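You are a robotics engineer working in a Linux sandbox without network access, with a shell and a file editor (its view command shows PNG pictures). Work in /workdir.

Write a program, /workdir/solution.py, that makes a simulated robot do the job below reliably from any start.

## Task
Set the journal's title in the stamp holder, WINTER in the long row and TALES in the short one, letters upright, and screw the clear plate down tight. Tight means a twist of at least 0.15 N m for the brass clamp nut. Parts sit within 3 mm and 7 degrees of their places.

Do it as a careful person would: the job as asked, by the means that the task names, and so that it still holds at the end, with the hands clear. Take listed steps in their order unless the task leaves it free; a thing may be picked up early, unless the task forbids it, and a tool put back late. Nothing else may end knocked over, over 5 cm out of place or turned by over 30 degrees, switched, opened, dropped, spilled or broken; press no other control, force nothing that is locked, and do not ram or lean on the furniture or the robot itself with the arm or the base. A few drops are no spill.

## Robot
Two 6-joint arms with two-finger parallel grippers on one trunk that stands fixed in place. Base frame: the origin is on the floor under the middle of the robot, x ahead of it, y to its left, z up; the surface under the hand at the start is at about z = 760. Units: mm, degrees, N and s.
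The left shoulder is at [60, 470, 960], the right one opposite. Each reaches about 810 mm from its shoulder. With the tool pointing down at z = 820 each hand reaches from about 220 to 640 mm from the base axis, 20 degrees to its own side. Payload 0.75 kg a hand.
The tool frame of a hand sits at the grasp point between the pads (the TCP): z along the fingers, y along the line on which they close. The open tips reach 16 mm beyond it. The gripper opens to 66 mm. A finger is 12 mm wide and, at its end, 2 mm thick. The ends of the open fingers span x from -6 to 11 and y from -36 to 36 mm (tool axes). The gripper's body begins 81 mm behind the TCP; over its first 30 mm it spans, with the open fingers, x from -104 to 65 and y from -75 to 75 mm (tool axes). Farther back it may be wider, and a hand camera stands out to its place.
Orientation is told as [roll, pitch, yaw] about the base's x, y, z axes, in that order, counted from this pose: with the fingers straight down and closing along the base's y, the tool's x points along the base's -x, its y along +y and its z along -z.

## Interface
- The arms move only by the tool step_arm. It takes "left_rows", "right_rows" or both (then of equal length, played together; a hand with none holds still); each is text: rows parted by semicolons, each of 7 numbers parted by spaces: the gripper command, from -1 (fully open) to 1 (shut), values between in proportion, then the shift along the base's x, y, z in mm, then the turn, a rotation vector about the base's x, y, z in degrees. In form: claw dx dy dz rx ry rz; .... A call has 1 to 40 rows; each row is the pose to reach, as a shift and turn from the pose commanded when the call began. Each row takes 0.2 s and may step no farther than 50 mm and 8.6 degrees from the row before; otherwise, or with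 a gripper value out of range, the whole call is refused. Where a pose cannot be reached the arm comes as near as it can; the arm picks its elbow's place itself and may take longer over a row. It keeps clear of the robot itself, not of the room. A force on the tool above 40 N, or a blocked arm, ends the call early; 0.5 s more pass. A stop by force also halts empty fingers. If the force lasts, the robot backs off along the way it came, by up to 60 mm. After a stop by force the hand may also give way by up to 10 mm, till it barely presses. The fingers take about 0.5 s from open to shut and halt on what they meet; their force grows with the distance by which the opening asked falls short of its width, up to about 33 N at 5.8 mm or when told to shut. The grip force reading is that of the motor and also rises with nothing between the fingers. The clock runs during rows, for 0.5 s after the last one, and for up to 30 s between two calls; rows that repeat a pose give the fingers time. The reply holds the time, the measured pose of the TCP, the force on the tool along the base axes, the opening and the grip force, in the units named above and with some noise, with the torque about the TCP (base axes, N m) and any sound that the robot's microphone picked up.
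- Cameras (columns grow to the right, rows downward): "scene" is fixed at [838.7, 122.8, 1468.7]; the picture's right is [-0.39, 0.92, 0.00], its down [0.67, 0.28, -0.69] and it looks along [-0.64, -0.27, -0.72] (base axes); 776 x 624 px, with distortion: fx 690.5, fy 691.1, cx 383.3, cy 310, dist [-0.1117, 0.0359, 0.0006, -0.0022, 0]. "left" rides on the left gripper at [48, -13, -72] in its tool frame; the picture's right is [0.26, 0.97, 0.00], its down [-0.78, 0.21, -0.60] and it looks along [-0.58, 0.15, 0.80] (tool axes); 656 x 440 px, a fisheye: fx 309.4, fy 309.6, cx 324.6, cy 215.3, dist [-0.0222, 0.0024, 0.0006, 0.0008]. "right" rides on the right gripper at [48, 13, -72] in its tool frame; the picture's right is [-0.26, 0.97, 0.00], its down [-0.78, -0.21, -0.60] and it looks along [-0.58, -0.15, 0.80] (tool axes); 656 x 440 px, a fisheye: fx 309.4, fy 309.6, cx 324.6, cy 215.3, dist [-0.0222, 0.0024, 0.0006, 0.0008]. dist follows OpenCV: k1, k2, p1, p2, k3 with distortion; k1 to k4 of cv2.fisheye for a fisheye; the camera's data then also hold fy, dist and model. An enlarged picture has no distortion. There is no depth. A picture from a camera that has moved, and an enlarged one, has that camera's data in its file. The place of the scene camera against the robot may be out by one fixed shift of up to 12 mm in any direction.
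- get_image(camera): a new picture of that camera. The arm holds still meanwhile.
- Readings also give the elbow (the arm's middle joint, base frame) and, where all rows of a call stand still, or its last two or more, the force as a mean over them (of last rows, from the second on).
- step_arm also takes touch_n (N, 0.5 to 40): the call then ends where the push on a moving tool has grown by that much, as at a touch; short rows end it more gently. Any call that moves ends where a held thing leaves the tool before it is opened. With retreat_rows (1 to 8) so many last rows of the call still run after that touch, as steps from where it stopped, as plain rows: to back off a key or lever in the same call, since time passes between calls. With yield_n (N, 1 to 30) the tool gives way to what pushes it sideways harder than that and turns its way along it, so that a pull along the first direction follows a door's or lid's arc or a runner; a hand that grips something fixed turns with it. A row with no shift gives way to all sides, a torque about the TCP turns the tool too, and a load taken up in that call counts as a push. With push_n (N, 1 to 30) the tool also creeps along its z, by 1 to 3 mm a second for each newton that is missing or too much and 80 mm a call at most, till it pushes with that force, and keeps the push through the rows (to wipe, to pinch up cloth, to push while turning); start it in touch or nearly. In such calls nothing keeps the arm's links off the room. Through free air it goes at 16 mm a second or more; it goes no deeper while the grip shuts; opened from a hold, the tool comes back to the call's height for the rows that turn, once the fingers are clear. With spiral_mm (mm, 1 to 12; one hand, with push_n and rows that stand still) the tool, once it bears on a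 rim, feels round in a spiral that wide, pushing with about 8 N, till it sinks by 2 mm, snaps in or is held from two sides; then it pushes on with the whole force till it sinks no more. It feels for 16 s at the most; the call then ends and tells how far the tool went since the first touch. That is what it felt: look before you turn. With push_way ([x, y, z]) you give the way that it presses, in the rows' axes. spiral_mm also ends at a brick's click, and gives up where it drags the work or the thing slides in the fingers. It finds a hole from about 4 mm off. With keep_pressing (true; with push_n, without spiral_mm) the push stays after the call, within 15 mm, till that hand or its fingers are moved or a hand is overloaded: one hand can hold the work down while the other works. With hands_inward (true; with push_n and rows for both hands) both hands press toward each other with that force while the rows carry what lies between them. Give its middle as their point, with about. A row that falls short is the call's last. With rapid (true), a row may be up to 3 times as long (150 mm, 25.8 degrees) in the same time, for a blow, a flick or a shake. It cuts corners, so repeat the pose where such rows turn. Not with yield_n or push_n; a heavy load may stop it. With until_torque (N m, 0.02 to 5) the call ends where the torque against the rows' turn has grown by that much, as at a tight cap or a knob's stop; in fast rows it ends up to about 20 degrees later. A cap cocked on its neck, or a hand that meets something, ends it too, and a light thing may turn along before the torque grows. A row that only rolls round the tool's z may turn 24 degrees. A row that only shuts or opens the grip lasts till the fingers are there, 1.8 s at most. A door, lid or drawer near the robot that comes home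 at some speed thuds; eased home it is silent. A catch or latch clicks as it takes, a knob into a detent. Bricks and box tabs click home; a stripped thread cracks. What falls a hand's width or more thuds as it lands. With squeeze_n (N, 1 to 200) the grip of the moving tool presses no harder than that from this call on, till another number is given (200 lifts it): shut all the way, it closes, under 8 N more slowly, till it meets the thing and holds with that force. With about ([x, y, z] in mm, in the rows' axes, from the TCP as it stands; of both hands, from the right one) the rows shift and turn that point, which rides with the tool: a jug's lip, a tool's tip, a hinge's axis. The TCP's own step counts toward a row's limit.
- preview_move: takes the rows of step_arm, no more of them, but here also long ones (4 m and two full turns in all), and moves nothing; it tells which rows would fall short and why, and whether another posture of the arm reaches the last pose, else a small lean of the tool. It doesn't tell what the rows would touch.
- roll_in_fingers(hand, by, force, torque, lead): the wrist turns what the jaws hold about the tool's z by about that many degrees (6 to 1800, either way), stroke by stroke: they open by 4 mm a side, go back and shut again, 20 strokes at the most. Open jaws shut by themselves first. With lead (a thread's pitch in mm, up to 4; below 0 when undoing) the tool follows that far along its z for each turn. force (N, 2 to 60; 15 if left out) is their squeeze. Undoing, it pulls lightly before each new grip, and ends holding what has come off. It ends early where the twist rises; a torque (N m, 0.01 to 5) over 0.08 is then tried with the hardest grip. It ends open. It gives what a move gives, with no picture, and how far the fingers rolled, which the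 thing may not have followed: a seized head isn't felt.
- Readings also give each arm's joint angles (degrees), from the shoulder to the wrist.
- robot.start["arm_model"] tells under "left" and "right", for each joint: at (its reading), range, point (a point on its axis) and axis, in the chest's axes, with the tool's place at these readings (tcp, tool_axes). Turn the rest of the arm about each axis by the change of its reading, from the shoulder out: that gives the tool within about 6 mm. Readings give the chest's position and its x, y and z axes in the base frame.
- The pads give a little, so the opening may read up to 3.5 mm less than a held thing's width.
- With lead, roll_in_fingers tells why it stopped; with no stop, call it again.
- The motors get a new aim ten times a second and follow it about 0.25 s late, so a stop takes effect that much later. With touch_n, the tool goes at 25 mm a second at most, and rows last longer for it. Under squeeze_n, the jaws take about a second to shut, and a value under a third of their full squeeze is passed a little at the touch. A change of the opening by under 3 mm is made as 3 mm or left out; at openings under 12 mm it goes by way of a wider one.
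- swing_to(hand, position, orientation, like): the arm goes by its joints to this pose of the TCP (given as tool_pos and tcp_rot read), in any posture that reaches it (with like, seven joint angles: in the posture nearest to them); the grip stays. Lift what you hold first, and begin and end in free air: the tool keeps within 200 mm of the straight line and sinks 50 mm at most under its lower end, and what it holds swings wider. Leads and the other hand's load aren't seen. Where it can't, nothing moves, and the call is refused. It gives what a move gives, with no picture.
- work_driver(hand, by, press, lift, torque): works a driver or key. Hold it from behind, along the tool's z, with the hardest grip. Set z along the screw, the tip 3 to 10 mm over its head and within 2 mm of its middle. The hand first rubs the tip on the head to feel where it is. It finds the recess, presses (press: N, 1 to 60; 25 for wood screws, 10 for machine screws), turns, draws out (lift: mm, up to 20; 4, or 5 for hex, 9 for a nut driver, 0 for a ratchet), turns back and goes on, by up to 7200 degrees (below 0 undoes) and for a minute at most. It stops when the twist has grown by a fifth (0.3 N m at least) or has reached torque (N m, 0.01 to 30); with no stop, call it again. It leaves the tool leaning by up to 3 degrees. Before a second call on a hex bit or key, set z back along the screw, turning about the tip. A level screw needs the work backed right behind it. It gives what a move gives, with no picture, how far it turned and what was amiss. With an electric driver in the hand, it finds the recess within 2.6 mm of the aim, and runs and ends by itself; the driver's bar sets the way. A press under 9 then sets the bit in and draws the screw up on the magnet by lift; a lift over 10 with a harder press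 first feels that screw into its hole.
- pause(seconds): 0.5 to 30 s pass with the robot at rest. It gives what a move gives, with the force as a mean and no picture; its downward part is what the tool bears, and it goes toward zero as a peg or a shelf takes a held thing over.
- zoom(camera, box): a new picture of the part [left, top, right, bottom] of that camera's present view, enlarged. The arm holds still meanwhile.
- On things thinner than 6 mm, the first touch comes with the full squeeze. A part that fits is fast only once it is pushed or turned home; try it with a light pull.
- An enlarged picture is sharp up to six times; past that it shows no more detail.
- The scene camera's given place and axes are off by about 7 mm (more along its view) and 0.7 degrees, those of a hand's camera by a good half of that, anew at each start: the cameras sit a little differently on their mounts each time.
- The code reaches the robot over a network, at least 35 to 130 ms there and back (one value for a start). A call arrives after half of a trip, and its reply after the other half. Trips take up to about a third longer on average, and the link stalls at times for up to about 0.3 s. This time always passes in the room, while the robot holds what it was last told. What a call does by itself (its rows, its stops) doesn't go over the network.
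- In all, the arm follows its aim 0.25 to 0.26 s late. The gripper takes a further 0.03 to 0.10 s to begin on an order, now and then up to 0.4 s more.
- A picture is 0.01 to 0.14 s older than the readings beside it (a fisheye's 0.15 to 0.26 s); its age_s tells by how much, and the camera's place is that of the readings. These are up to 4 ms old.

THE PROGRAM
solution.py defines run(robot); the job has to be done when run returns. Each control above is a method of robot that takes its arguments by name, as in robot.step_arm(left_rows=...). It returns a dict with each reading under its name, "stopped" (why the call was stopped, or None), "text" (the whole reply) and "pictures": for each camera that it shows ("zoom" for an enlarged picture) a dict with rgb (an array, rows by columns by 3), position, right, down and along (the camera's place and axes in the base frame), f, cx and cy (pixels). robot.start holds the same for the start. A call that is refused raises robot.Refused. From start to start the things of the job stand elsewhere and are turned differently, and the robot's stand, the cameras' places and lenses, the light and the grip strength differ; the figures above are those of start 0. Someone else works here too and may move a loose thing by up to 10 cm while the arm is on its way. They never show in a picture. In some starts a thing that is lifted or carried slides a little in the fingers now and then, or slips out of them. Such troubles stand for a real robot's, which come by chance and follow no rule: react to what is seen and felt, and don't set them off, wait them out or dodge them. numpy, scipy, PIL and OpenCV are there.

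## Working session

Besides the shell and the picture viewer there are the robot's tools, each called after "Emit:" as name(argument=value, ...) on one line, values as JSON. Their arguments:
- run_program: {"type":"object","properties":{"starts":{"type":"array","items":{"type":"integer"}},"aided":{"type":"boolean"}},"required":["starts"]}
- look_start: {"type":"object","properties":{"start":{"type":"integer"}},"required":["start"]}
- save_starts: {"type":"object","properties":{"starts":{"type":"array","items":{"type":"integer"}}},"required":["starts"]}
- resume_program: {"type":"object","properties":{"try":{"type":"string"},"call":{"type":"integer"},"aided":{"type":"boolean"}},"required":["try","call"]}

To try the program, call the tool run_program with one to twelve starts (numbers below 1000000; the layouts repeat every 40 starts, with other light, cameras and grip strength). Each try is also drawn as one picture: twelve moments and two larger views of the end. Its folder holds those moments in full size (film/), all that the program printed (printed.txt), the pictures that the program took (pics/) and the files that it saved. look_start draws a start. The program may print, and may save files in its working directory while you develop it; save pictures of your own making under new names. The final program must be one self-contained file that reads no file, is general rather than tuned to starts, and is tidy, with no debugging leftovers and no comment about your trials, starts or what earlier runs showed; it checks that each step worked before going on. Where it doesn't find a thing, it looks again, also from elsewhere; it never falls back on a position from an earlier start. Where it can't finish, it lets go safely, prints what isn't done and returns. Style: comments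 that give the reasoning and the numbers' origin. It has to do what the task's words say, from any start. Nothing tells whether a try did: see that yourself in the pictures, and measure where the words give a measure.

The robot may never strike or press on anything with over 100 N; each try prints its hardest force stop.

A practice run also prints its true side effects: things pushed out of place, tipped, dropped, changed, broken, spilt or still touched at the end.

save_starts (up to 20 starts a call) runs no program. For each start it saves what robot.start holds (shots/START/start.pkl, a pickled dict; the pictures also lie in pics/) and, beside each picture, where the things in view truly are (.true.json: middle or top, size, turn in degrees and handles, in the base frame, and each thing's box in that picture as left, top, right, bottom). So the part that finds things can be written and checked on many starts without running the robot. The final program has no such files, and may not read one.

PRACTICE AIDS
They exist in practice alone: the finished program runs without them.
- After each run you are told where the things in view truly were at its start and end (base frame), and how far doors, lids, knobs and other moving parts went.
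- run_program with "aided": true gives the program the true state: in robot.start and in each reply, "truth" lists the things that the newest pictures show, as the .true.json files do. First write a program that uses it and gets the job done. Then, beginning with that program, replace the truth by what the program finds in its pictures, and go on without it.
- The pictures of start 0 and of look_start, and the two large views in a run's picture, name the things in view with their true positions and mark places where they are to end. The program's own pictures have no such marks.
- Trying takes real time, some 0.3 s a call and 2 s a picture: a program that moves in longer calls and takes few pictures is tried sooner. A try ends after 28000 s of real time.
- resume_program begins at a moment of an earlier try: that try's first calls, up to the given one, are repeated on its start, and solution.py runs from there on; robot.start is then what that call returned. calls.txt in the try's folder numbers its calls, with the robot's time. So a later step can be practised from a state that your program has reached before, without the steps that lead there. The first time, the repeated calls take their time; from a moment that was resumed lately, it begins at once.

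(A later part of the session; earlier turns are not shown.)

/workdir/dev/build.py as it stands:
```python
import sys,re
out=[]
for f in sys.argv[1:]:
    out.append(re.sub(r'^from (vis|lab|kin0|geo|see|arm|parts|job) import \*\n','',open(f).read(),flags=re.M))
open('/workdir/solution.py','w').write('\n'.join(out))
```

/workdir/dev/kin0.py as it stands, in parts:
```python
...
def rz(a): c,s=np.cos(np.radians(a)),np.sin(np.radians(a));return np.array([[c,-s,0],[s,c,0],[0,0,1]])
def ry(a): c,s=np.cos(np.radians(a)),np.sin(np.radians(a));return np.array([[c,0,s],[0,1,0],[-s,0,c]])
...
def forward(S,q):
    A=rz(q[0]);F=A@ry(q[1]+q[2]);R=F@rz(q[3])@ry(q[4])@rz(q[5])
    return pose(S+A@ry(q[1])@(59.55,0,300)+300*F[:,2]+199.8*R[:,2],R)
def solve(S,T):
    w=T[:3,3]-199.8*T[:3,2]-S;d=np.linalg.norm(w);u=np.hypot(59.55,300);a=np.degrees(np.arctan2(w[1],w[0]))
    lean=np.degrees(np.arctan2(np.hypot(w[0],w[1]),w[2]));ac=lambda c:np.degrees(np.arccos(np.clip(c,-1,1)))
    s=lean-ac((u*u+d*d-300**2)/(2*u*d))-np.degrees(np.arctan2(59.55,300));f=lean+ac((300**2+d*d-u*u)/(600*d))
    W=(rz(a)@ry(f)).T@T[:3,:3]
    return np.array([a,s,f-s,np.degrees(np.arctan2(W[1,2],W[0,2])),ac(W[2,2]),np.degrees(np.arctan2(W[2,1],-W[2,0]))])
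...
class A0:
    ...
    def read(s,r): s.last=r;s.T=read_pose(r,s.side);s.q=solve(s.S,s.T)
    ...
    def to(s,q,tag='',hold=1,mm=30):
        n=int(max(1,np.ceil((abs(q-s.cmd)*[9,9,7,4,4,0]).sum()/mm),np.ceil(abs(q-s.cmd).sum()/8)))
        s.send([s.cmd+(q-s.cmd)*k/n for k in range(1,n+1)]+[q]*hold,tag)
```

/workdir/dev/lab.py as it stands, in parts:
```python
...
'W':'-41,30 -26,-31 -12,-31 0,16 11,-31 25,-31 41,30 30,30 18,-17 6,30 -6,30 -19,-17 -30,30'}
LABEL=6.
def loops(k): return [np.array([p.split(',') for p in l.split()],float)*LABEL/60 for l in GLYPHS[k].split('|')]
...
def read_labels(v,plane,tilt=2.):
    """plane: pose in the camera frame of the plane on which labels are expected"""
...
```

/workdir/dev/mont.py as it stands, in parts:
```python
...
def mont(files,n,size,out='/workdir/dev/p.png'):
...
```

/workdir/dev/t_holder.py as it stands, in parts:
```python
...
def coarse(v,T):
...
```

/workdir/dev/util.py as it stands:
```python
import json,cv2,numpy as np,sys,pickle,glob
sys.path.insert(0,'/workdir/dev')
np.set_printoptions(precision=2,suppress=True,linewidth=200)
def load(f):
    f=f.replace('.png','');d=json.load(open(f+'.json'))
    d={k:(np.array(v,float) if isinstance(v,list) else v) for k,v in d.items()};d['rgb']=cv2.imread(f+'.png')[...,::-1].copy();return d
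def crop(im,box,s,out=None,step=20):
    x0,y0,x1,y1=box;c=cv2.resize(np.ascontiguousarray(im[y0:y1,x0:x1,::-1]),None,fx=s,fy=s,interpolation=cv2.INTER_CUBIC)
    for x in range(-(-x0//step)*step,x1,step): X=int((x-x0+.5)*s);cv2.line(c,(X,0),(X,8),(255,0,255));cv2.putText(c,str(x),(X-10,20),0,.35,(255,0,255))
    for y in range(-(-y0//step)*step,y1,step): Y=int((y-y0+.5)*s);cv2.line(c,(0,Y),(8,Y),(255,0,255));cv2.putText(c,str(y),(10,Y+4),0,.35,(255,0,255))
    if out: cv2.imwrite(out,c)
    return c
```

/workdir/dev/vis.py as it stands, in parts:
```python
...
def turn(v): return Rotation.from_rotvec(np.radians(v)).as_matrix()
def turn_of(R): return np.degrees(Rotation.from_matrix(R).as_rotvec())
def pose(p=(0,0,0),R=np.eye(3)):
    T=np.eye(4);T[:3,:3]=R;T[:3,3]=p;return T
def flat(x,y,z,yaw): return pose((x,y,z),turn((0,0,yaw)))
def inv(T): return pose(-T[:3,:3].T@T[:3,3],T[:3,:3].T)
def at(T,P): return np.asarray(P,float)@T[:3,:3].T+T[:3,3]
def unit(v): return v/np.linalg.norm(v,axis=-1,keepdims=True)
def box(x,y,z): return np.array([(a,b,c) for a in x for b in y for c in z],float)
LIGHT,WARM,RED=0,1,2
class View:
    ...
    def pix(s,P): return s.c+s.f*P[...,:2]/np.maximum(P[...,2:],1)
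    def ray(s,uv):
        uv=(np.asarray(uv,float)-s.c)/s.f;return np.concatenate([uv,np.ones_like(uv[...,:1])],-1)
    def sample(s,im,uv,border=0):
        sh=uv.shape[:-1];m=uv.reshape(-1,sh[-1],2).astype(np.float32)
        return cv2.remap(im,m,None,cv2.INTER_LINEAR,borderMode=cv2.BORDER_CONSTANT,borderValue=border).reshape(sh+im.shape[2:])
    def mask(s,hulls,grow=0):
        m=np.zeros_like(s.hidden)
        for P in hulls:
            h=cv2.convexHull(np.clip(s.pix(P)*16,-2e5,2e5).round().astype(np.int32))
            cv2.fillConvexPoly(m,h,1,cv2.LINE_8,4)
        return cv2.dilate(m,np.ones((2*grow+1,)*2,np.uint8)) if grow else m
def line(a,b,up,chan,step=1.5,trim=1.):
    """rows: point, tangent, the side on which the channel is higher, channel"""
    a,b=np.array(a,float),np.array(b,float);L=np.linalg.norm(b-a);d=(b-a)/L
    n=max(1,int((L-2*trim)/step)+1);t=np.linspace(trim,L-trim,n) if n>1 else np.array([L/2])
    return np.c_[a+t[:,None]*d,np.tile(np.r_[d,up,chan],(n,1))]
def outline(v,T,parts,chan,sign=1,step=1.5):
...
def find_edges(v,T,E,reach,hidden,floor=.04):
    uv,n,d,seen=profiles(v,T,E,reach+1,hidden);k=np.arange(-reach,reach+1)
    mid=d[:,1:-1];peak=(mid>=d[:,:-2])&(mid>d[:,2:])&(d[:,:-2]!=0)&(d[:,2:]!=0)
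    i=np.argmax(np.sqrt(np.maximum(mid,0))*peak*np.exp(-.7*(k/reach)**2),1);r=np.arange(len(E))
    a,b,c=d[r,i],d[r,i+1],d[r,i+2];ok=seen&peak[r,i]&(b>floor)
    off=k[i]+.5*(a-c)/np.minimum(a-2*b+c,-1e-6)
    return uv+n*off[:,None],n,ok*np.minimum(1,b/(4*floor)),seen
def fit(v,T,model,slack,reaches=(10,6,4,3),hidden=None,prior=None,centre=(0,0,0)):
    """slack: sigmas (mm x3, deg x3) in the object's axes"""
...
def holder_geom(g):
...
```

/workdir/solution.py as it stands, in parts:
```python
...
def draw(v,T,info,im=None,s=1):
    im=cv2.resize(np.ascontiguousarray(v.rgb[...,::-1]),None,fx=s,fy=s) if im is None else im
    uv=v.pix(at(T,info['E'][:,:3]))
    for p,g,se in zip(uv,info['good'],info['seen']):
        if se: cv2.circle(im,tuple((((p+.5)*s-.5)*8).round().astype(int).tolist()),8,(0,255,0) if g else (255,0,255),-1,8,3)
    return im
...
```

View /workdir/dev/p.png

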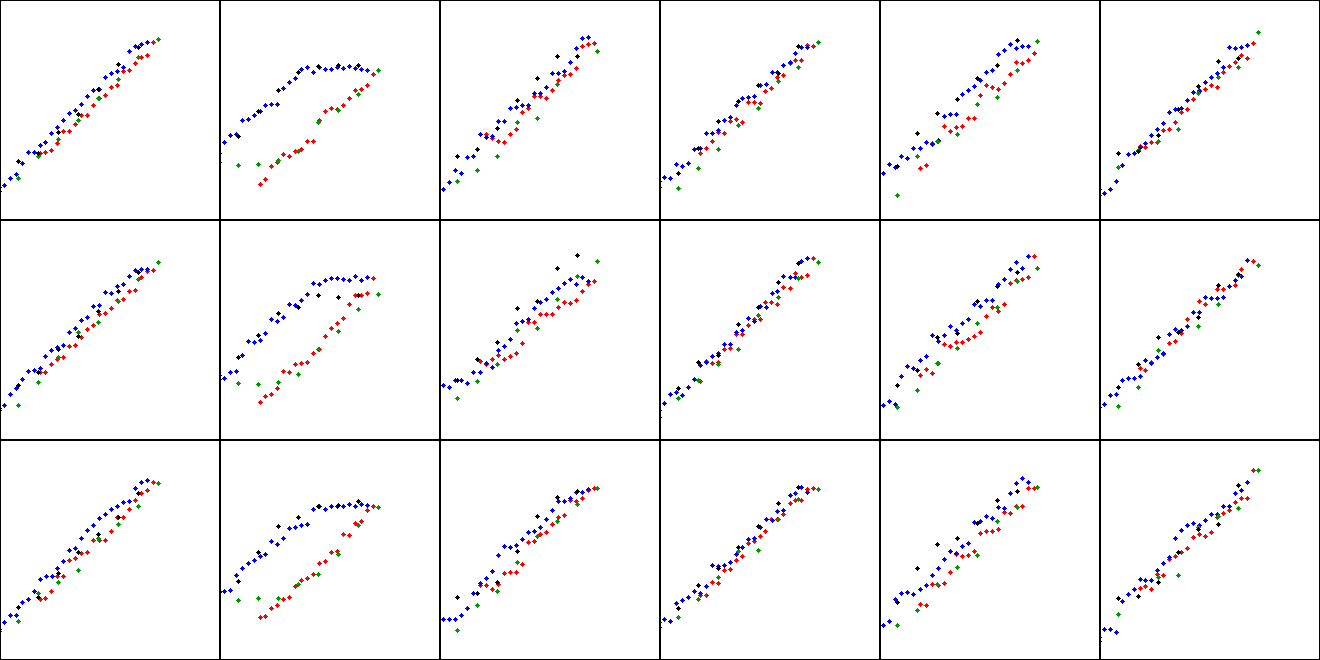

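```bash
cd /workdir/dev; cat > t_fr.py <<'E'
from util import *;from kin0 import *
for s in(0,1,3):
    D=pickle.load(open(f'../runs/009_start{s}/log.pkl','rb'));L=D['log'];S=[e for e in L if e['tag']=='stair'];sh=np.array([60,-470,960.])
    q=np.array([e['q'] for e in S]);qr=np.array([e['qr'] for e in S])[:,[0,1,3,4,5,6]];c=np.array([e['cmd'] for e in S])
    print('q-qr',(q-qr).mean(0),(q-qr).std(0),'pos',np.std([forward(sh,a)[:3,3]-forward(sh,b)[:3,3] for a,b in zip(q,qr)],0))
    print(' step noise',np.diff(qr-c,axis=0)[30:45].std(0),np.diff(qr-c,axis=0)[4:19].std(0),'cart',np.diff([forward(sh,a)[:3,3]-forward(sh,b)[:3,3] for a,b in zip(q,c)],axis=0)[4:19].std(0))
    if s==1: print((qr-c)[:46].T.round(2))
    M=np.array([inv(p['T'])@View(p['pic']).read for p in D['pics'] if p['side']=='right']);print(' mount',M[:,:3,3].mean(0),M[:,:3,3].std(0),np.std([turn_of(m[:3,:3]@M[0,:3,:3].T) for m in M],0))
E
python3 t_fr.py
```

```text
q-qr [-0.   -0.01  0.01  0.04 -0.03  0.03] [0.04 0.04 0.07 0.05 0.05 0.05] pos [0.27 0.28 0.24]
 step noise [0.09 0.16 0.13 0.15 0.18 0.11] [0.14 0.13 0.13 0.14 0.17 0.13] cart [0.63 0.66 0.89]
 mount [ 48.77  12.37 -72.08] [0.45 0.54 0.33] [0.05 0.03 0.03]
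q-qr [-0.01 -0.01  0.    0.04 -0.02  0.03] [0.03 0.04 0.06 0.04 0.06 0.05] pos [0.24 0.25 0.31]
 step noise [0.14 0.15 0.13 0.14 0.2  0.13] [0.1  0.15 0.16 0.17 0.2  0.11] cart [0.68 0.52 0.77]
[[ 0.08 -0.07 -0.12 -0.07 -0.22 -0.07 -0.22 -0.17 -0.12 -0.17 -0.02 -0.17 -0.12 -0.17 -0.22 -0.17 -0.32 -0.17 -0.22 -0.27 -0.12  0.03  0.18  0.23  0.08  0.23  0.18  0.33  0.18  0.33  0.18  0.33
   0.28  0.33  0.08  0.23  0.28  0.33  0.08  0.23  0.38  0.23  0.28  0.23  0.08  0.13]
 [ 0.32  0.37  0.32  0.27  0.52  0.37  0.42  0.27  0.12  0.17  0.12  0.27  0.42  0.47  0.32  0.57  0.62  0.47  0.32  0.57  0.72  0.87  1.02  1.17  1.32  1.47  1.62  1.77  1.82  1.97  1.92  1.87
   1.92  2.07  1.82  1.97  2.12  1.97  1.92  1.97  2.12  1.97  1.72  1.87  1.82  1.97]
 [ 0.84  0.69  0.54  0.49  0.34  0.19  0.04  0.19  0.54  0.49  0.54  0.39  0.24  0.09  0.24  0.09 -0.06 -0.01  0.14 -0.01  0.14  0.29  0.44  0.59  0.74  0.79  0.84  0.79  0.74  0.89  0.64  0.69
   0.84  0.59  0.74  0.59  0.44  0.59  0.64  0.69  0.64  0.79  0.94  0.99  1.04  0.89]
 [-0.25  0.   -0.15 -0.3  -0.05 -0.2  -0.05 -0.2  -0.05 -0.1  -0.25  0.   -0.15 -0.3  -0.05 -0.2  -0.05 -0.2  -0.35 -0.1   0.05  0.2  -0.05  0.    0.15  0.    0.15 -0.1   0.05 -0.1   0.05 -0.1
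  -0.05 -0.2   0.05 -0.1   0.05 -0.    0.15 -0.1  -0.15 -0.1  -0.05  0.1   0.05 -0.  ]
 [-0.21 -0.26 -0.41 -0.26 -0.01 -0.16 -0.21 -0.36 -0.51 -0.56 -0.71 -0.36 -0.31 -0.46 -0.51 -0.16 -0.21 -0.36 -0.51 -0.06  0.09  0.04  0.09  0.24  0.09  0.14 -0.21  0.04  0.09  0.14 -0.01  0.04
   0.09  0.24  0.09  0.24  0.39  0.14  0.19  0.14  0.19  0.24 -0.31  0.04 -0.01  0.14]
 [ 0.08 -0.07 -0.12 -0.07 -0.22 -0.07 -0.22 -0.07 -0.02  0.03  0.18  0.03  0.08  0.03 -0.12 -0.17 -0.22 -0.07 -0.02 -0.17 -0.02 -0.27 -0.12 -0.17 -0.32 -0.17 -0.02  0.13 -0.02  0.03 -0.12 -0.07
   0.08  0.13 -0.12 -0.07 -0.12  0.13 -0.12  0.03  0.08  0.13  0.08  0.03 -0.02  0.13]]
 mount [ 48.05  12.28 -72.08] [0.47 0.52 0.22] [0.05 0.06 0.03]
q-qr [-0.01 -0.01  0.01  0.05 -0.03  0.02] [0.03 0.04 0.05 0.04 0.05 0.05] pos [0.24 0.23 0.26]
 step noise [0.12 0.1  0.09 0.15 0.14 0.19] [0.13 0.11 0.16 0.13 0.19 0.19] cart [0.78 0.96 0.87]
 mount [ 47.97  13.04 -72.  ] [0.45 0.58 0.22] [0.03 0.03 0.03]
```

```bash
cd /workdir/dev; cat > t_fr.py <<'E'
from util import *;from kin0 import *
for s in(0,1):
    D=pickle.load(open(f'../runs/009_start{s}/log.pkl','rb'))
    for side,y in(('right',13),('left',-13)):
      P=[p for p in D['pics'] if p['side']==side]
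      d=np.array([View(p['pic']).read[:3,3]-at(p['T'],(48,y,-72)) for p in P]);print(d.mean(0),d.std(0))
      A=np.vstack([np.c_[np.eye(3),p['T'][:3,:3]] for p in P]);x=np.linalg.lstsq(A,d.ravel(),rcond=None)[0];print(x,(d.ravel()-A@x).std())
    print(np.mean([turn_of((inv(p['T'])@View(p['pic']).read)[:3,:3]) for p in P],0),[p['w'] for p in P[-4:]], D['start']['chest position'])
E
python3 t_fr.py
```

```text
[-0.51 -1.07 -0.09] [0.32 0.26 0.14]
[-0.37 -0.85 -0.38  0.3  -0.23 -0.36] 0.15219844768624846
[-0.83 -0.56  0.56] [0.33 0.28 0.21]
[-0.65 -0.83  0.23  0.39  0.29 -0.4 ] 0.1276198405185395
[-31.19 -23.99  72.44] [65.9, 40.0, 25.9, 14.1] [0.2, 0.1, 959.9]
[ 0.64 -0.6   0.02] [0.4  0.3  0.24]
[ 0.8  -0.3  -0.46  0.35 -0.32 -0.58] 0.17296712196056585
[ 0.49 -0.48  0.52] [0.3  0.24 0.21]
[ 0.67 -0.69  0.23  0.36  0.2  -0.37] 0.1396406889915543
[-31.2  -24.02  72.46] [66.0, 40.0, 26.0, 14.0] [-0.1, 0.0, 960.1]
```

```bash
cd /workdir/dev; sed -i 's/^LABEL=6\.$/LABEL=6.2/' lab.py; cat > t_cal1.py <<'E'
from util import *;from kin0 import *;from lab import *
MOUNT={'left':pose((48,-13,-72),turn((-31.2,-24.01,72.45))),'right':pose((48,13,-72),turn((-25.7,-33.38,100.78)))}
if __name__=='__main__':
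  out={}
  for s in(0,1,3,7,10,21):
    D=pickle.load(open(f'../runs/009_start{s}/log.pkl','rb'));tr={}
    for t in D['start']['truth']+sum([p['truth'] for p in D['pics']],[]):
        if t['name'].startswith('letter') and t['name'].endswith('stamp') and not t['tilt']: tr[tuple(t['centre'])]=t['name'][7].upper()
    obs=[]
    for k,p in enumerate([p for p in D['pics'] if p['tag']=='rack']):
        v=View(p['pic']);C=p['T']@MOUNT['left'];F=read_labels(v,inv(C)@pose((0,0,806)),4)
        for sc,n,T,i in F:
            c=[(np.linalg.norm(at(C,T[:3,3])-np.add(x,(0,0,21))),x) for x,m in tr.items() if m==n]
            if sc>.9 and c and min(c)[0]<17: obs.append((k,solve(np.array([60,470,960.]),p['T']),n,np.add(min(c)[1],(0,0,21)),T,i['H'],sc))
    print(s,len(obs),np.bincount([o[0] for o in obs]));out[s]=obs
  pickle.dump(out,open('lab.pkl','wb'))
E
python3 t_cal1.py
cat > t_cal2.py <<'E'
from t_cal1 import *
from scipy.optimize import least_squares
out=pickle.load(open('lab.pkl','rb'));S=np.array([60,470,960.])
def loads(q):
    a=np.radians(q);f=a[1]+a[2];T=forward(S,q);F=rz(q[0])@ry(q[1]+q[2]);z=T[:3,2]
    ax=[rz(q[0])[:,1],F[:,2],(F@rz(q[3]))[:,1],z];g=np.cross(z,(0,0,-1));gx=np.cross(T[:3,0],(0,0,-1))
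    return np.array([np.sin(a[1]+.2),np.sin(f)]+[x@g for x in ax[:3]]+[x@gx for x in ax[1:]])
def sag(q,c):
    l=loads(q);return np.array([0,c[0]*l[0]+c[1]*l[1],c[2]*l[1]+c[3]*l[2],c[4]*l[3]+c[6]*l[5],c[5]*l[4]+c[7]*l[6],c[8]*l[7]])
def res(x,obs,c,sc):
    C={}
    for o in obs:
        if o[0] not in C: C[o[0]]=inv(forward(S,o[1]+x[:6]+sag(o[1],c))@MOUNT['left']@pose(x[6:9],turn(x[9:12])))
    keys=sorted({tuple(o[3]) for o in obs});R=[]
    for o in obs:
        i=keys.index(tuple(o[3]));P=at(C[o[0]],o[3]+(*x[12+2*i:14+2*i],0));Q=o[4][:3,3]
        R.append([*((P[:2]/P[2]-Q[:2]/Q[2])*P[2]),P[2]-Q[2]*sc])
    return np.array(R)
for free in(0,1):
 for s,obs in out.items():
    n=len({tuple(o[3]) for o in obs})
    f=lambda x:np.r_[(res(x[10:],obs,x[:9]*free,1+x[9])*[4,4,.5]).ravel(),x[:9]/2,x[10:16]/3,x[16:19]/3,x[19:22]/.4,x[22:]/.4]
    r=least_squares(f,np.zeros(22+2*n),loss='soft_l1');x=r.x;R=res(x[10:],obs,x[:9]*free,1+x[9])
    print(s,'sag',x[:9] if free else '','sc %.3f'%(1+x[9]),x[10:22],'rms',np.sqrt((R**2).mean(0)))
    if s==0: k=np.array([o[0] for o in obs]);print(np.array([R[k==i].mean(0) for i in np.unique(k)]).T)
E
python3 t_cal2.py
```

```text
0 105 [12 10 10  9  8  7 12 10  7 11  9]
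1 108 [11 11 10 10 10  9 12 10  7  8 10]
3 70 [13  8  7  6  4  7  7  2  7  9]
7 108 [12 10 10  8 11  8 11  9 10 11  8]
10 21 [0 3 1 3 0 2 0 5 5 1 1]
21 96 [12 10  8  9 10  9 10  8 10 10]
0 sag  sc 0.992 [ 0.54  0.12 -0.37 -0.87  1.09  1.7  -1.98  2.45 -0.29 -0.25 -0.18 -0.06] rms [0.44 1.11 1.86]
[[ 0.01  0.29 -0.02 -0.03  0.02 -0.13  0.05 -0.2   0.3  -0.43 -0.08]
 [-0.05  0.09 -0.35  0.17  0.02 -0.12 -0.    0.05  0.03  1.04 -0.01]
 [ 0.43  0.36 -0.27 -0.61 -1.06  0.78 -0.21  1.33  0.83 -0.36  0.6 ]]
1 sag  sc 0.990 [-0.72  0.21  0.06  2.78 -0.    3.25 -1.18 -0.69  5.21 -0.24 -0.2  -0.06] rms [0.22 0.19 2.46]
3 sag  sc 0.989 [-0.84  0.15 -0.4   1.24 -0.56 -4.86 -3.45 -1.05 -2.68  0.01  0.23  0.14] rms [0.13 0.16 1.57]
7 sag  sc 0.987 [-0.88  0.04 -0.18  1.75 -0.15 -0.83  0.94  0.15 -0.16  0.03  0.32  0.16] rms [0.59 2.35 1.9 ]
10 sag  sc 0.991 [ 1.29 -3.01  2.49 -4.1  -2.09 -0.3   0.19 -2.2  -0.84  0.58 -0.19 -0.15] rms [1.38 3.   1.73]
21 sag  sc 0.989 [ 1.29 -0.17 -0.17 -2.99  1.29  0.55 -0.93  2.67  2.72  0.29 -0.14 -0.07] rms [0.29 1.25 2.45]
0 sag [-0.22  0.49 -0.39  0.05  0.04  0.   -0.03 -0.05 -0.07] sc 0.991 [ 0.52 -0.18 -0.11 -0.86  1.13  1.71 -1.89  2.01  0.11 -0.34 -0.18 -0.06] rms [0.42 1.09 1.84]
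[[ 0.04  0.12 -0.05 -0.16 -0.    0.   -0.05  0.04  0.03 -0.32 -0.02]
 [-0.07  0.   -0.02  0.09 -0.03 -0.12  0.04 -0.    0.04  1.03 -0.01]
 [ 0.35  0.28 -0.14 -0.59 -1.16  0.62  0.08  1.15  0.68 -0.29  0.49]]
1 sag [-0.25  0.67 -0.22  0.24  0.21  0.22  0.04  0.07  0.07] sc 0.986 [-0.78 -0.43  0.16  2.79 -0.04  3.02 -1.1  -1.99  7.47 -0.12 -0.16 -0.04] rms [0.18 0.21 2.44]
3 sag [ 0.24 -0.1   0.44  0.26  0.19 -0.23 -0.02 -0.05  0.17] sc 0.990 [-0.83 -0.1  -0.7   1.22 -0.6  -4.82 -3.44 -1.19 -2.22  0.03  0.2   0.13] rms [0.12 0.1  1.59]
7 sag [-0.12 -0.01  0.03 -0.    0.23  0.08 -0.04 -0.03  0.03] sc 0.987 [-0.88 -0.06 -0.11  1.75 -0.2  -0.79  0.82 -0.48  0.65 -0.03  0.33  0.17] rms [0.6  2.34 1.87]
10 sag [-1.9   1.68  0.03 -2.06 -6.77  1.93  2.26  0.5   1.58] sc 0.982 [  0.66   2.53  -1.51  -3.16   0.22   0.33  -1.9    8.78 -25.7   -0.61   2.03   0.6 ] rms [0.32 0.97 2.1 ]
21 sag [ 0.26 -0.8  -0.54 -0.32  0.16  0.31 -0.04 -0.12 -0.  ] sc 0.989 [ 1.3   0.22  0.52 -3.01  1.18  0.53 -0.74  2.43  3.35  0.24 -0.18 -0.1 ] rms [0.29 1.24 2.41]
```

```bash
cd /workdir/dev
sed -i 's/^LABEL=6\.2$/LABEL=6.13/' lab.py; python3 - <<'E'
from t_cal1 import *;from mont import mont
ims=[]
for s,ks in((10,(0,4,6)),(3,(3,4,7))):
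    D=pickle.load(open(f'../runs/009_start{s}/log.pkl','rb'));P=[p for p in D['pics'] if p['tag']=='rack']
    for k in ks:
        p=P[k];v=View(p['pic']);C=p['T']@MOUNT['left'];F=read_labels(v,inv(C)@pose((0,0,806)),4);im=np.ascontiguousarray(v.rgb[...,::-1])
        print(s,k,' '.join('%s%.2f'%(n,sc) for sc,n,T,i in F))
        for sc,n,T,i in F: im=draw(v,T,i,im)
        ims.append(im)
mont(ims,3,480)
E
```

```text
10 0 W0.98 T0.99 S0.99 P0.99 O0.99 L0.98 I0.98 H0.98 E0.97 D0.97 A0.98 N0.96 E0.95 T0.92
10 4 W0.96 T0.98 P0.73 S0.98 P0.98 O0.93 O0.97 L0.97 E0.78 I0.98 E0.95 D0.95 A0.95 N0.87 I0.82
10 6 W0.98 T0.99 S0.99 P0.98 O0.93 L0.98 I0.99 E0.98 D0.98 N0.99
3 3 S0.98 D0.98 E0.96 O0.98 P0.96 H0.97
3 4 T0.98 P0.85 S0.98 O0.94 P0.97 O0.97 I0.97 L0.72 L0.84 D0.91 T0.83 A0.91
3 7 S0.80 T0.98 S0.98 P0.95 O0.94 I0.98 A0.93 T0.81
```

View /workdir/dev/p.png

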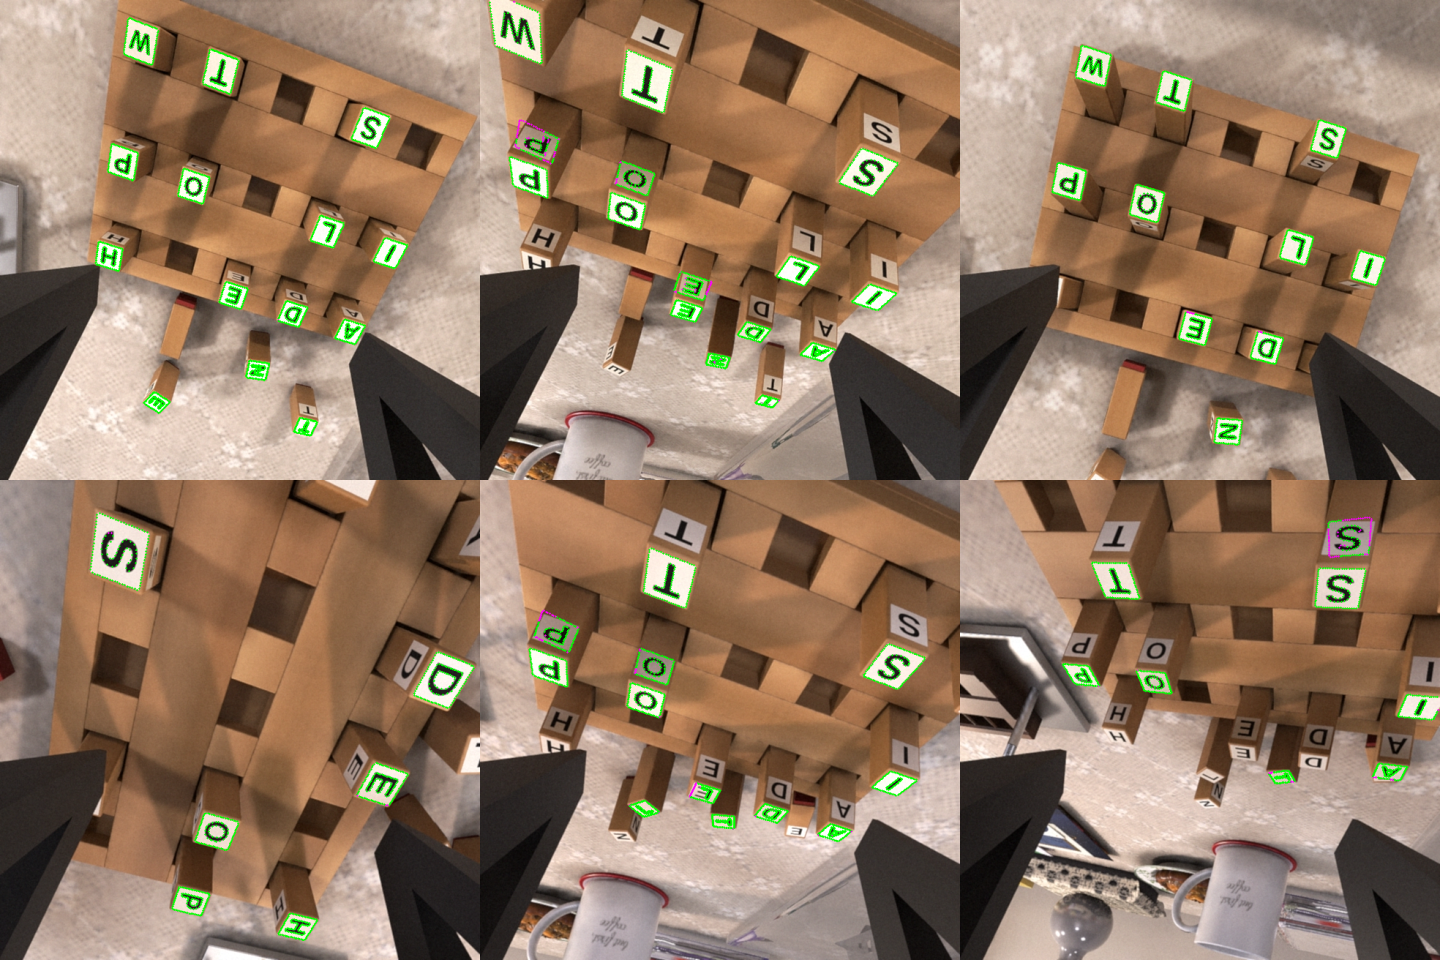

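```bash
cd /workdir/dev; cat > t_h2.py <<'E'
from t_cal1 import *;from t_holder import coarse;from mont import mont
from scipy.optimize import least_squares
S=np.array([60,-470,960.])
g0=np.array([62.2,34.86,23.8,24.4,17.37,7.82,7.47,18.39,1,3.4,22.66,21.7])
def cam(q,x): return forward(S,q+x[:6])@MOUNT['right']@pose(x[6:9],turn(x[9:12]))
def hide(v): v.hidden=cv2.dilate(cv2.morphologyEx(((v.chan[WARM]<.25)&(v.chan[LIGHT]<81)).astype(np.uint8),cv2.MORPH_OPEN,np.ones((41,41),np.uint8)),np.ones((7,7),np.uint8))
if __name__=='__main__':
  parts,rim=holder_geom(g0);out={}
  for s in(0,1,3,7,10,21):
    D=pickle.load(open(f'../runs/009_start{s}/log.pkl','rb'));P=[p for p in D['pics'] if p['tag']=='holder'];H=flat(440,P[0]['hy'],760,-90);x=np.zeros(12);obs=[]
    def res(x): 
        E=[cam(q,x)@T for q,T in obs];return np.array([np.r_[at(e,(0,0,24))-at(H,(0,0,24)),turn_of(e[:3,:3]@H[:3,:3].T)] for e in E])
    for rnd in(0,1):
      obs=[];sh=[]
      for k,p in enumerate(P):
        v=View(p['pic']);hide(v);q=solve(S,p['T']);T=inv(cam(q,x))@H
        if not rnd: T=coarse(v,T)
        T,info=fit(v,T,lambda T:np.vstack([outline(v,T,parts,WARM),rim]),[10]*3+[5]*3,(6,4,3,3) if rnd else (14,10,8,6,4,3,3),centre=(0,0,24));obs.append((q,T));sh.append(info['share'])
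      x=least_squares(lambda x:np.r_[(res(x)*[2,2,1,1,1,4]).ravel(),x[:6]/3,x[6:9]/3,x[9:]/.4],x,loss='cauchy').x
    print(s,x,np.sqrt((res(x)**2).mean(0)),np.round(sh,1));out[s]=x
  pickle.dump(out,open('h2.pkl','wb'))
E
python3 t_h2.py; python3 - <<'E'
from t_h2 import *
X=pickle.load(open('h2.pkl','rb'));ims=[]
for s,k in((0,2),(7,5)):
    D=pickle.load(open(f'../runs/009_start{s}/log.pkl','rb'));p=[p for p in D['pics'] if p['tag']=='holder'][k];v=View(p['pic']);v.rgb=(255*(v.rgb/255)**.6).astype(np.uint8)
    T=inv(cam(solve(S,p['T']),X[s]))@flat(440,p['hy'],760,-90);parts,rim=holder_geom(g0)
    E=np.vstack([outline(v,T,parts,WARM),rim]);im=draw(v,T,dict(E=E,good=E[:,9]==0,seen=E[:,9]>-1),s=2.5);c=(v.pix(at(T,(38 if k==2 else 45,0,20)))*2.5).astype(int);c=np.clip(c,380,1250);ims.append(im[c[1]-380:c[1]+380,c[0]-380:c[0]+380])
cv2.imwrite('p.png',np.hstack(ims))
E
```

```text
0 [-1.21 -0.43  0.83  3.56 -0.98  0.97  1.21  3.13 -6.25  0.05  0.01  0.01] [0.74 0.49 0.95 0.3  0.79 0.14] [0.8 0.8 0.9 0.8 0.7 0.7 0.8 0.6 0.8 0.8]
1 [  0.55   0.16   0.14  -0.83  -0.74  -2.27  -1.65   1.16 -12.02   0.19  -0.14  -0.1 ] [0.35 0.3  0.54 0.24 0.55 0.1 ] [0.9 0.8 0.9 0.8 0.7 0.7 0.9 0.6 0.7 0.7]
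3 [-0.62  0.31 -0.65  1.19  1.27 -4.82 -2.64  0.51  0.11 -0.17 -0.21 -0.14] [0.54 0.48 1.1  0.33 0.87 0.09] [0.8 0.9 0.9 0.7 0.5 0.8 0.8 0.8 0.7 0.8]
7 [ 1.22  0.6  -0.62 -3.94  0.51  0.46 -0.96 -0.05  5.51 -0.22 -0.15 -0.07] [0.46 1.1  0.86 0.62 0.49 0.08] [0.7 0.6 0.6 0.8 0.6 0.7 0.8 0.6 0.7 0.8]
10 [-0.34  0.17 -0.1   0.43  0.65 -1.55 -1.51 -3.3  -7.28  0.08 -0.16 -0.11] [0.62 0.22 0.76 0.32 0.61 0.11] [0.9 0.9 0.8 0.8 0.6 0.7 0.9 0.7 0.7 0.8]
21 [-0.62  0.01  0.5   1.45 -0.97 -4.55  4.15 -0.9   1.48 -0.3   0.1   0.01] [0.52 0.69 0.66 0.48 0.67 0.09] [0.8 0.6 0.6 0.8 0.6 0.7 0.7 0.8 0.7 0.8]
```

View /workdir/dev/p.png

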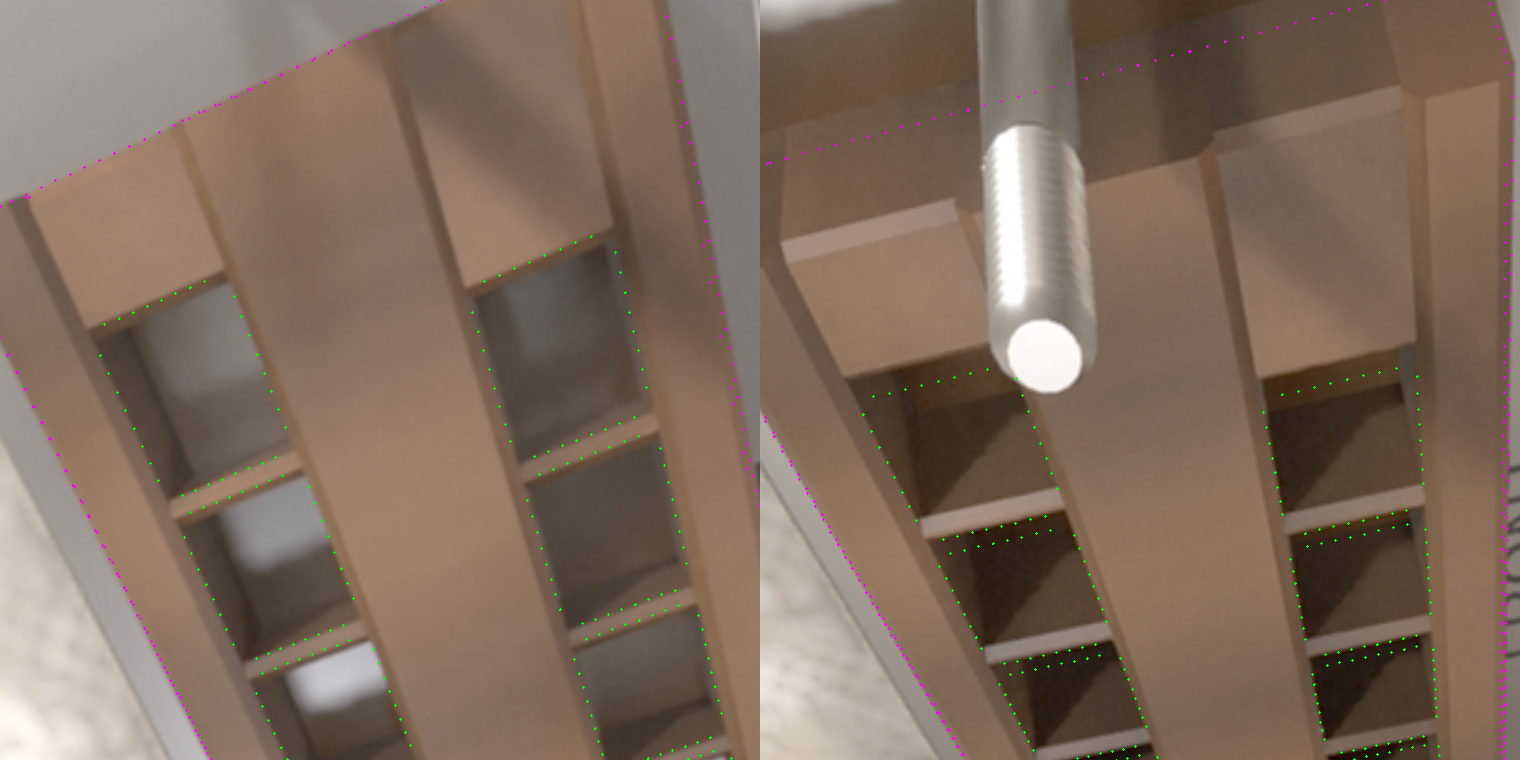

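```bash
cd /workdir/dev; cat > t_h3.py <<'E'
from t_h2 import *
X=pickle.load(open('h2.pkl','rb'));out={};sift=cv2.SIFT_create(1500,contrastThreshold=.008)
def ground(C,d,z=760): d=d@C[:3,:3].T;return C[:3,3]+d*((z-C[2,3])/d[:,2:])
for s in X:
    D=pickle.load(open(f'../runs/009_start{s}/log.pkl','rb'));P=[p for p in D['pics'] if p['tag'] in('holder','fingers') and p['side']=='right'][:-3];hy=P[0]['hy'];x=X[s];F=[]
    gx,gy=np.meshgrid(np.arange(260,600,.5),np.arange(hy-170,hy+150,.5));G=np.stack([gx,gy,0*gx+760],-1);Q=[solve(S,p['T']) for p in P]
    for p,q in zip(P,Q):
        v=View(p['pic']);hide(v);Ci=inv(cam(q,x));Pc=at(Ci,G);uv=v.pix(Pc);m=v.hidden|v.mask([at(Ci@flat(440,hy,760,-90),box((-97,97),(-47,47),(0,28)))],4)|cv2.dilate((v.chan[WARM]>.45).astype(np.uint8),np.ones((15,15)))
        im=v.sample(v.chan[0],uv);ok=cv2.erode(((v.sample(m,uv,1)==0)&(Pc[...,2]>10)&(Pc[...,2]<330)).astype(np.uint8),np.ones((15,15)));im=np.clip(128+600*(im/(cv2.GaussianBlur(im,(0,0),12)+1)-1),0,255).astype(np.uint8)
        k,d=sift.detectAndCompute(im,ok);W=np.array([(260+a.pt[0]*.5,hy-170+a.pt[1]*.5,760) for a in k]).reshape(-1,3);F.append((W,d,v.ray(v.pix(at(Ci,W)))))
    M=[]
    for i in range(len(F)):
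        for j in range(i):
            if len(F[i][0])<5 or len(F[j][0])<5: continue
            near=(np.linalg.norm(F[i][0][:,None]-F[j][0],axis=2)<8).astype(np.uint8)
            m=np.array([(a.queryIdx,a.trainIdx) for a in cv2.BFMatcher().match(F[i][1],F[j][1],near) if a.distance<200])
            if len(m)>3: M.append((i,j,F[i][2][m[:,0]],F[j][2][m[:,1]]))
    def res(x): C=[cam(q,x) for q in Q];return np.vstack([(ground(C[i],a)-ground(C[j],b))[:,:2] for i,j,a,b in M])
    r=least_squares(lambda y:np.r_[res(y).ravel()*2,(y[0]-x[0])*100,y[:6]/3,y[6:9]/3,y[9:]/.4],x,loss='cauchy');R=res(r.x)
    print(s,len(R),r.x,np.median(abs(R)).round(2));out[s]=r.x
pickle.dump(out,open('h3.pkl','wb'))
E
python3 t_h3.py
```

```text
0 4553 [-1.21  0.1  -0.18  3.49 -0.51  0.86  0.53  2.85 -3.92  0.13  0.15  0.12] 0.21
1 2907 [ 0.55  0.08 -0.08 -0.82 -0.57 -2.61 -1.75  0.23 -9.21  0.23 -0.09 -0.07] 0.13
3 5052 [-0.62  0.01 -0.11  1.21  1.19 -4.65 -2.34  0.29  0.63 -0.24 -0.3  -0.17] 0.11
7 4973 [ 1.22  0.26 -0.25 -3.85  0.56  0.15 -1.91 -0.38  7.74 -0.3   0.05  0.06] 0.26
10 4563 [-0.34  0.05 -0.07  0.43  0.92 -1.4  -1.58 -4.31 -6.3  -0.07 -0.07 -0.06] 0.13
21 4672 [-0.62 -0.27  0.45  1.34 -0.92 -4.21  3.38 -0.93  4.69 -0.22  0.1   0.01] 0.19
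```

```bash
cd /workdir/dev; cat > t_h4.py <<'E'
from t_h2 import *
X=pickle.load(open('h3.pkl','rb'));V={};parts,rim=holder_geom(g0)
def sect(vs,H,axis,a,z,along):
    A,Z=np.meshgrid(a,z);acc=np.zeros(A.shape);n=0
    for v,Ci in vs:
        T=Ci@H;g=0;cnt=0
        for t in along:
            P=np.stack([0*A+t,A,Z] if axis==0 else [A,0*A+t,Z],-1);uv=v.pix(at(T,P));d=unit(v.pix(at(T,P+np.eye(3)[axis]))-uv);ok=v.sample(v.hidden,uv,1)==0
            g=g+ok*(v.sample(v.gx,uv)*d[...,1]-v.sample(v.gy,uv)*d[...,0]);cnt=cnt+ok
        acc+=np.sqrt(np.minimum(abs(g)/np.maximum(cnt,1),.6));n=n+(cnt>0)
    return acc/np.maximum(n,1)
ims=[0,0,0]
for s,x in X.items():
    D=pickle.load(open(f'../runs/009_start{s}/log.pkl','rb'));vs=[]
    for p in D['pics']:
        if p['tag']=='holder':
            v=View(p['pic']);hide(v);L=np.log(v.chan[0]);v.gx,v.gy=cv2.Sobel(L,cv2.CV_32F,1,0),cv2.Sobel(L,cv2.CV_32F,0,1);vs.append((v,inv(cam(solve(np.array([60,-470,960.]),p['T']),x))))
    H=flat(440,p['hy'],760,-90)
    for reach in(10,6,4,3):
        ob=[]
        for v,Ci in vs:
            E=np.vstack([outline(v,Ci@H,parts,WARM),rim]);to,n,w,seen=find_edges(v,Ci@H,E,reach,v.hidden);ob.append((E[w>0,:3],to[w>0],n[w>0]))
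        r=least_squares(lambda y:np.concatenate([((v.pix(at(Ci@H@flat(*y),P))-to)*n).sum(1) for (v,Ci),(P,to,n) in zip(vs,ob)]),np.zeros(4),loss='cauchy');dz=r.x[2];r.x[2]=0;H=H@flat(*r.x)
    print(s,H[:3,3],turn_of(H[:3,:3]),dz);V[s]=H
    z=np.arange(30,16,-.1)
    ims[0]+=sect(vs,H,0,np.arange(-40,40,.1),z,[-36,-34,-32,-19,-16,-2,2,15,18,32,35])
    ims[1]+=sect(vs,H,1,np.arange(-66,14,.1),z,np.arange(14,23,1.));ims[2]+=sect(vs,H,1,np.arange(-14,66,.1),z,-np.arange(14,23,1.))
pickle.dump(V,open('h4.pkl','wb'));out=[]
for im,x0 in zip(ims,(-40,-66,-14)):
    im=im-cv2.GaussianBlur(im,(0,0),15)*.8;im=cv2.resize(cv2.applyColorMap(cv2.normalize(im,None,0,255,cv2.NORM_MINMAX).astype(np.uint8),cv2.COLORMAP_TURBO),None,fx=2,fy=2)
    for x in range(x0,x0+80): cv2.line(im,((x-x0)*20,0),((x-x0)*20,8),(255,255,255));x%5 or cv2.putText(im,str(x),((x-x0)*20-10,22),0,.45,(255,255,255))
    for z in range(17,30): cv2.putText(im,'-%d'%z,(0,(30-z)*20+4),0,.4,(255,255,255))
    out.append(im)
cv2.imwrite('p.png',np.vstack(out))
E
python3 t_h4.py
```

```text
0 [ 442.6  -138.17  760.  ] [  0.     0.   -89.92] 0.19105653970250028
1 [ 440.53 -139.05  760.  ] [  0.     0.   -89.74] 0.4897953315630871
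3 [ 437.54 -241.46  760.  ] [ -0.    -0.   -90.23] 0.3631841802633914
7 [ 438.41 -142.05  760.  ] [  0.    0.  -89.8] 0.4403399702321609
10 [ 438.37 -140.8   760.  ] [ -0.    -0.   -90.21] 0.6580639458992472
21 [ 441.86 -241.    760.  ] [ -0.    -0.   -90.28] 0.7411266725365815
```

View /workdir/dev/p.png

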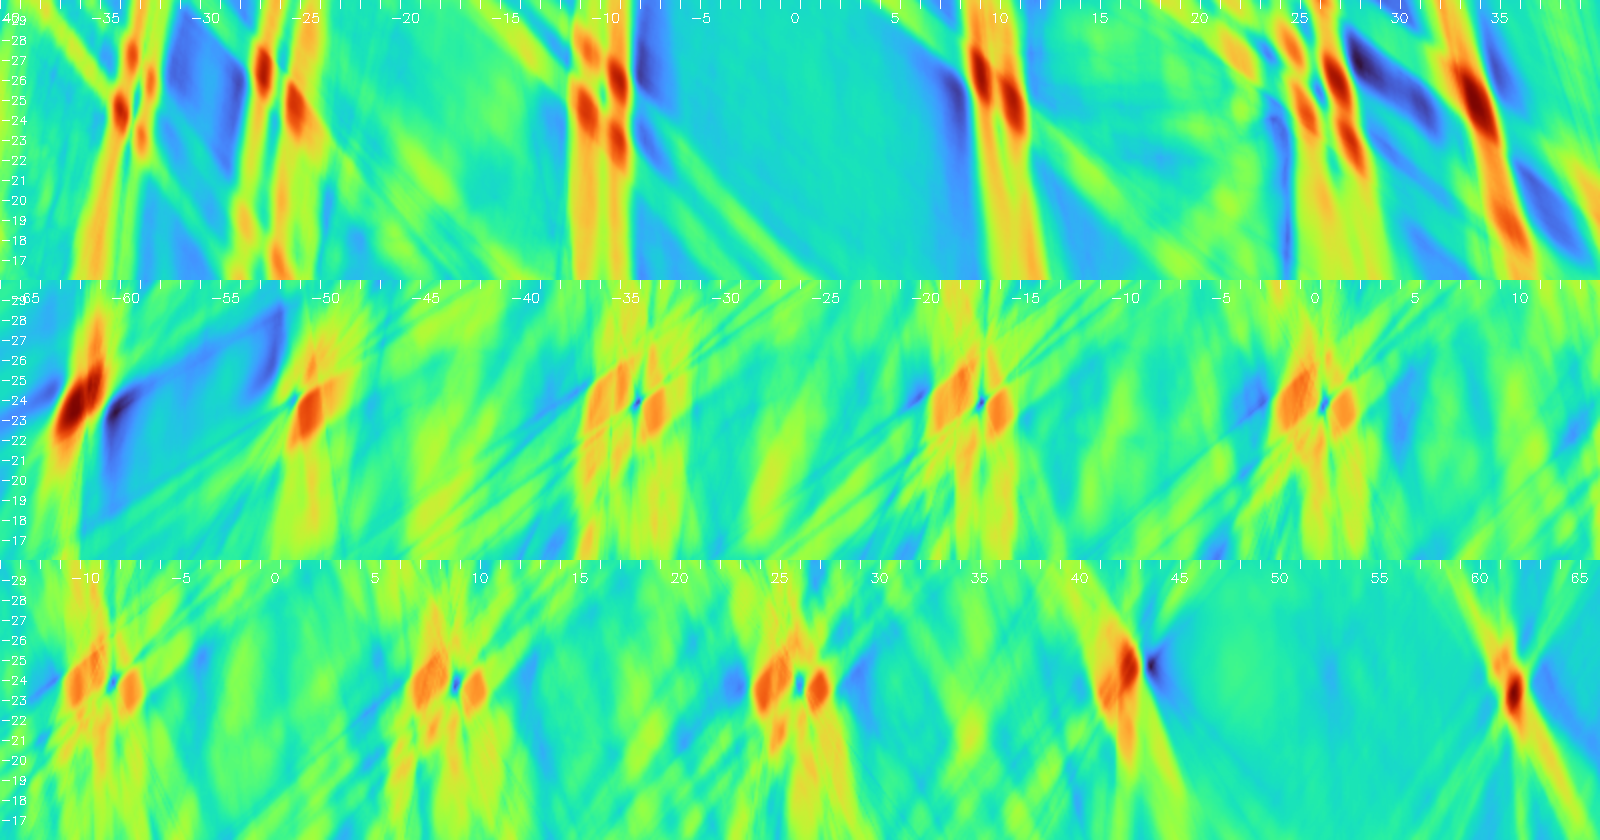

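```bash
cd /workdir/dev
cat > t_f1.py <<'E'
from t_h2 import *
X=pickle.load(open('h3.pkl','rb'));ims=[]
for k in (0,2):
  for s in(0,1,7,21):
    x=X[s];D=pickle.load(open(f'../runs/009_start{s}/log.pkl','rb'));p=[p for p in D['pics'] if p['tag']=='fingers'][k];v=View(p['pic']);T=inv(MOUNT['right']@pose(x[6:9],turn(x[9:12])))
    im=np.ascontiguousarray((255*(v.rgb/255)**.5).astype(np.uint8)[...,::-1])
    for sg in(-1,1):
        for z in(16,6,-4,-14,-24):
            P=np.array([(-6,0,z),(6,0,z),(6,2,z),(-6,2,z)],float);P[:,1]=sg*(P[:,1]+p['w']/2)
            cv2.polylines(im,[(v.pix(at(T,P))*8).astype(np.int32)],True,(0,0,255) if z==16 else(0,255,0),1,16,3)
    ims.append(im[190:470,60:656])
cv2.imwrite('p.png',np.vstack([np.hstack([ims[i],ims[i+4]]) for i in range(4)]))
E
python3 t_f1.py
```

```text
(no output)
```

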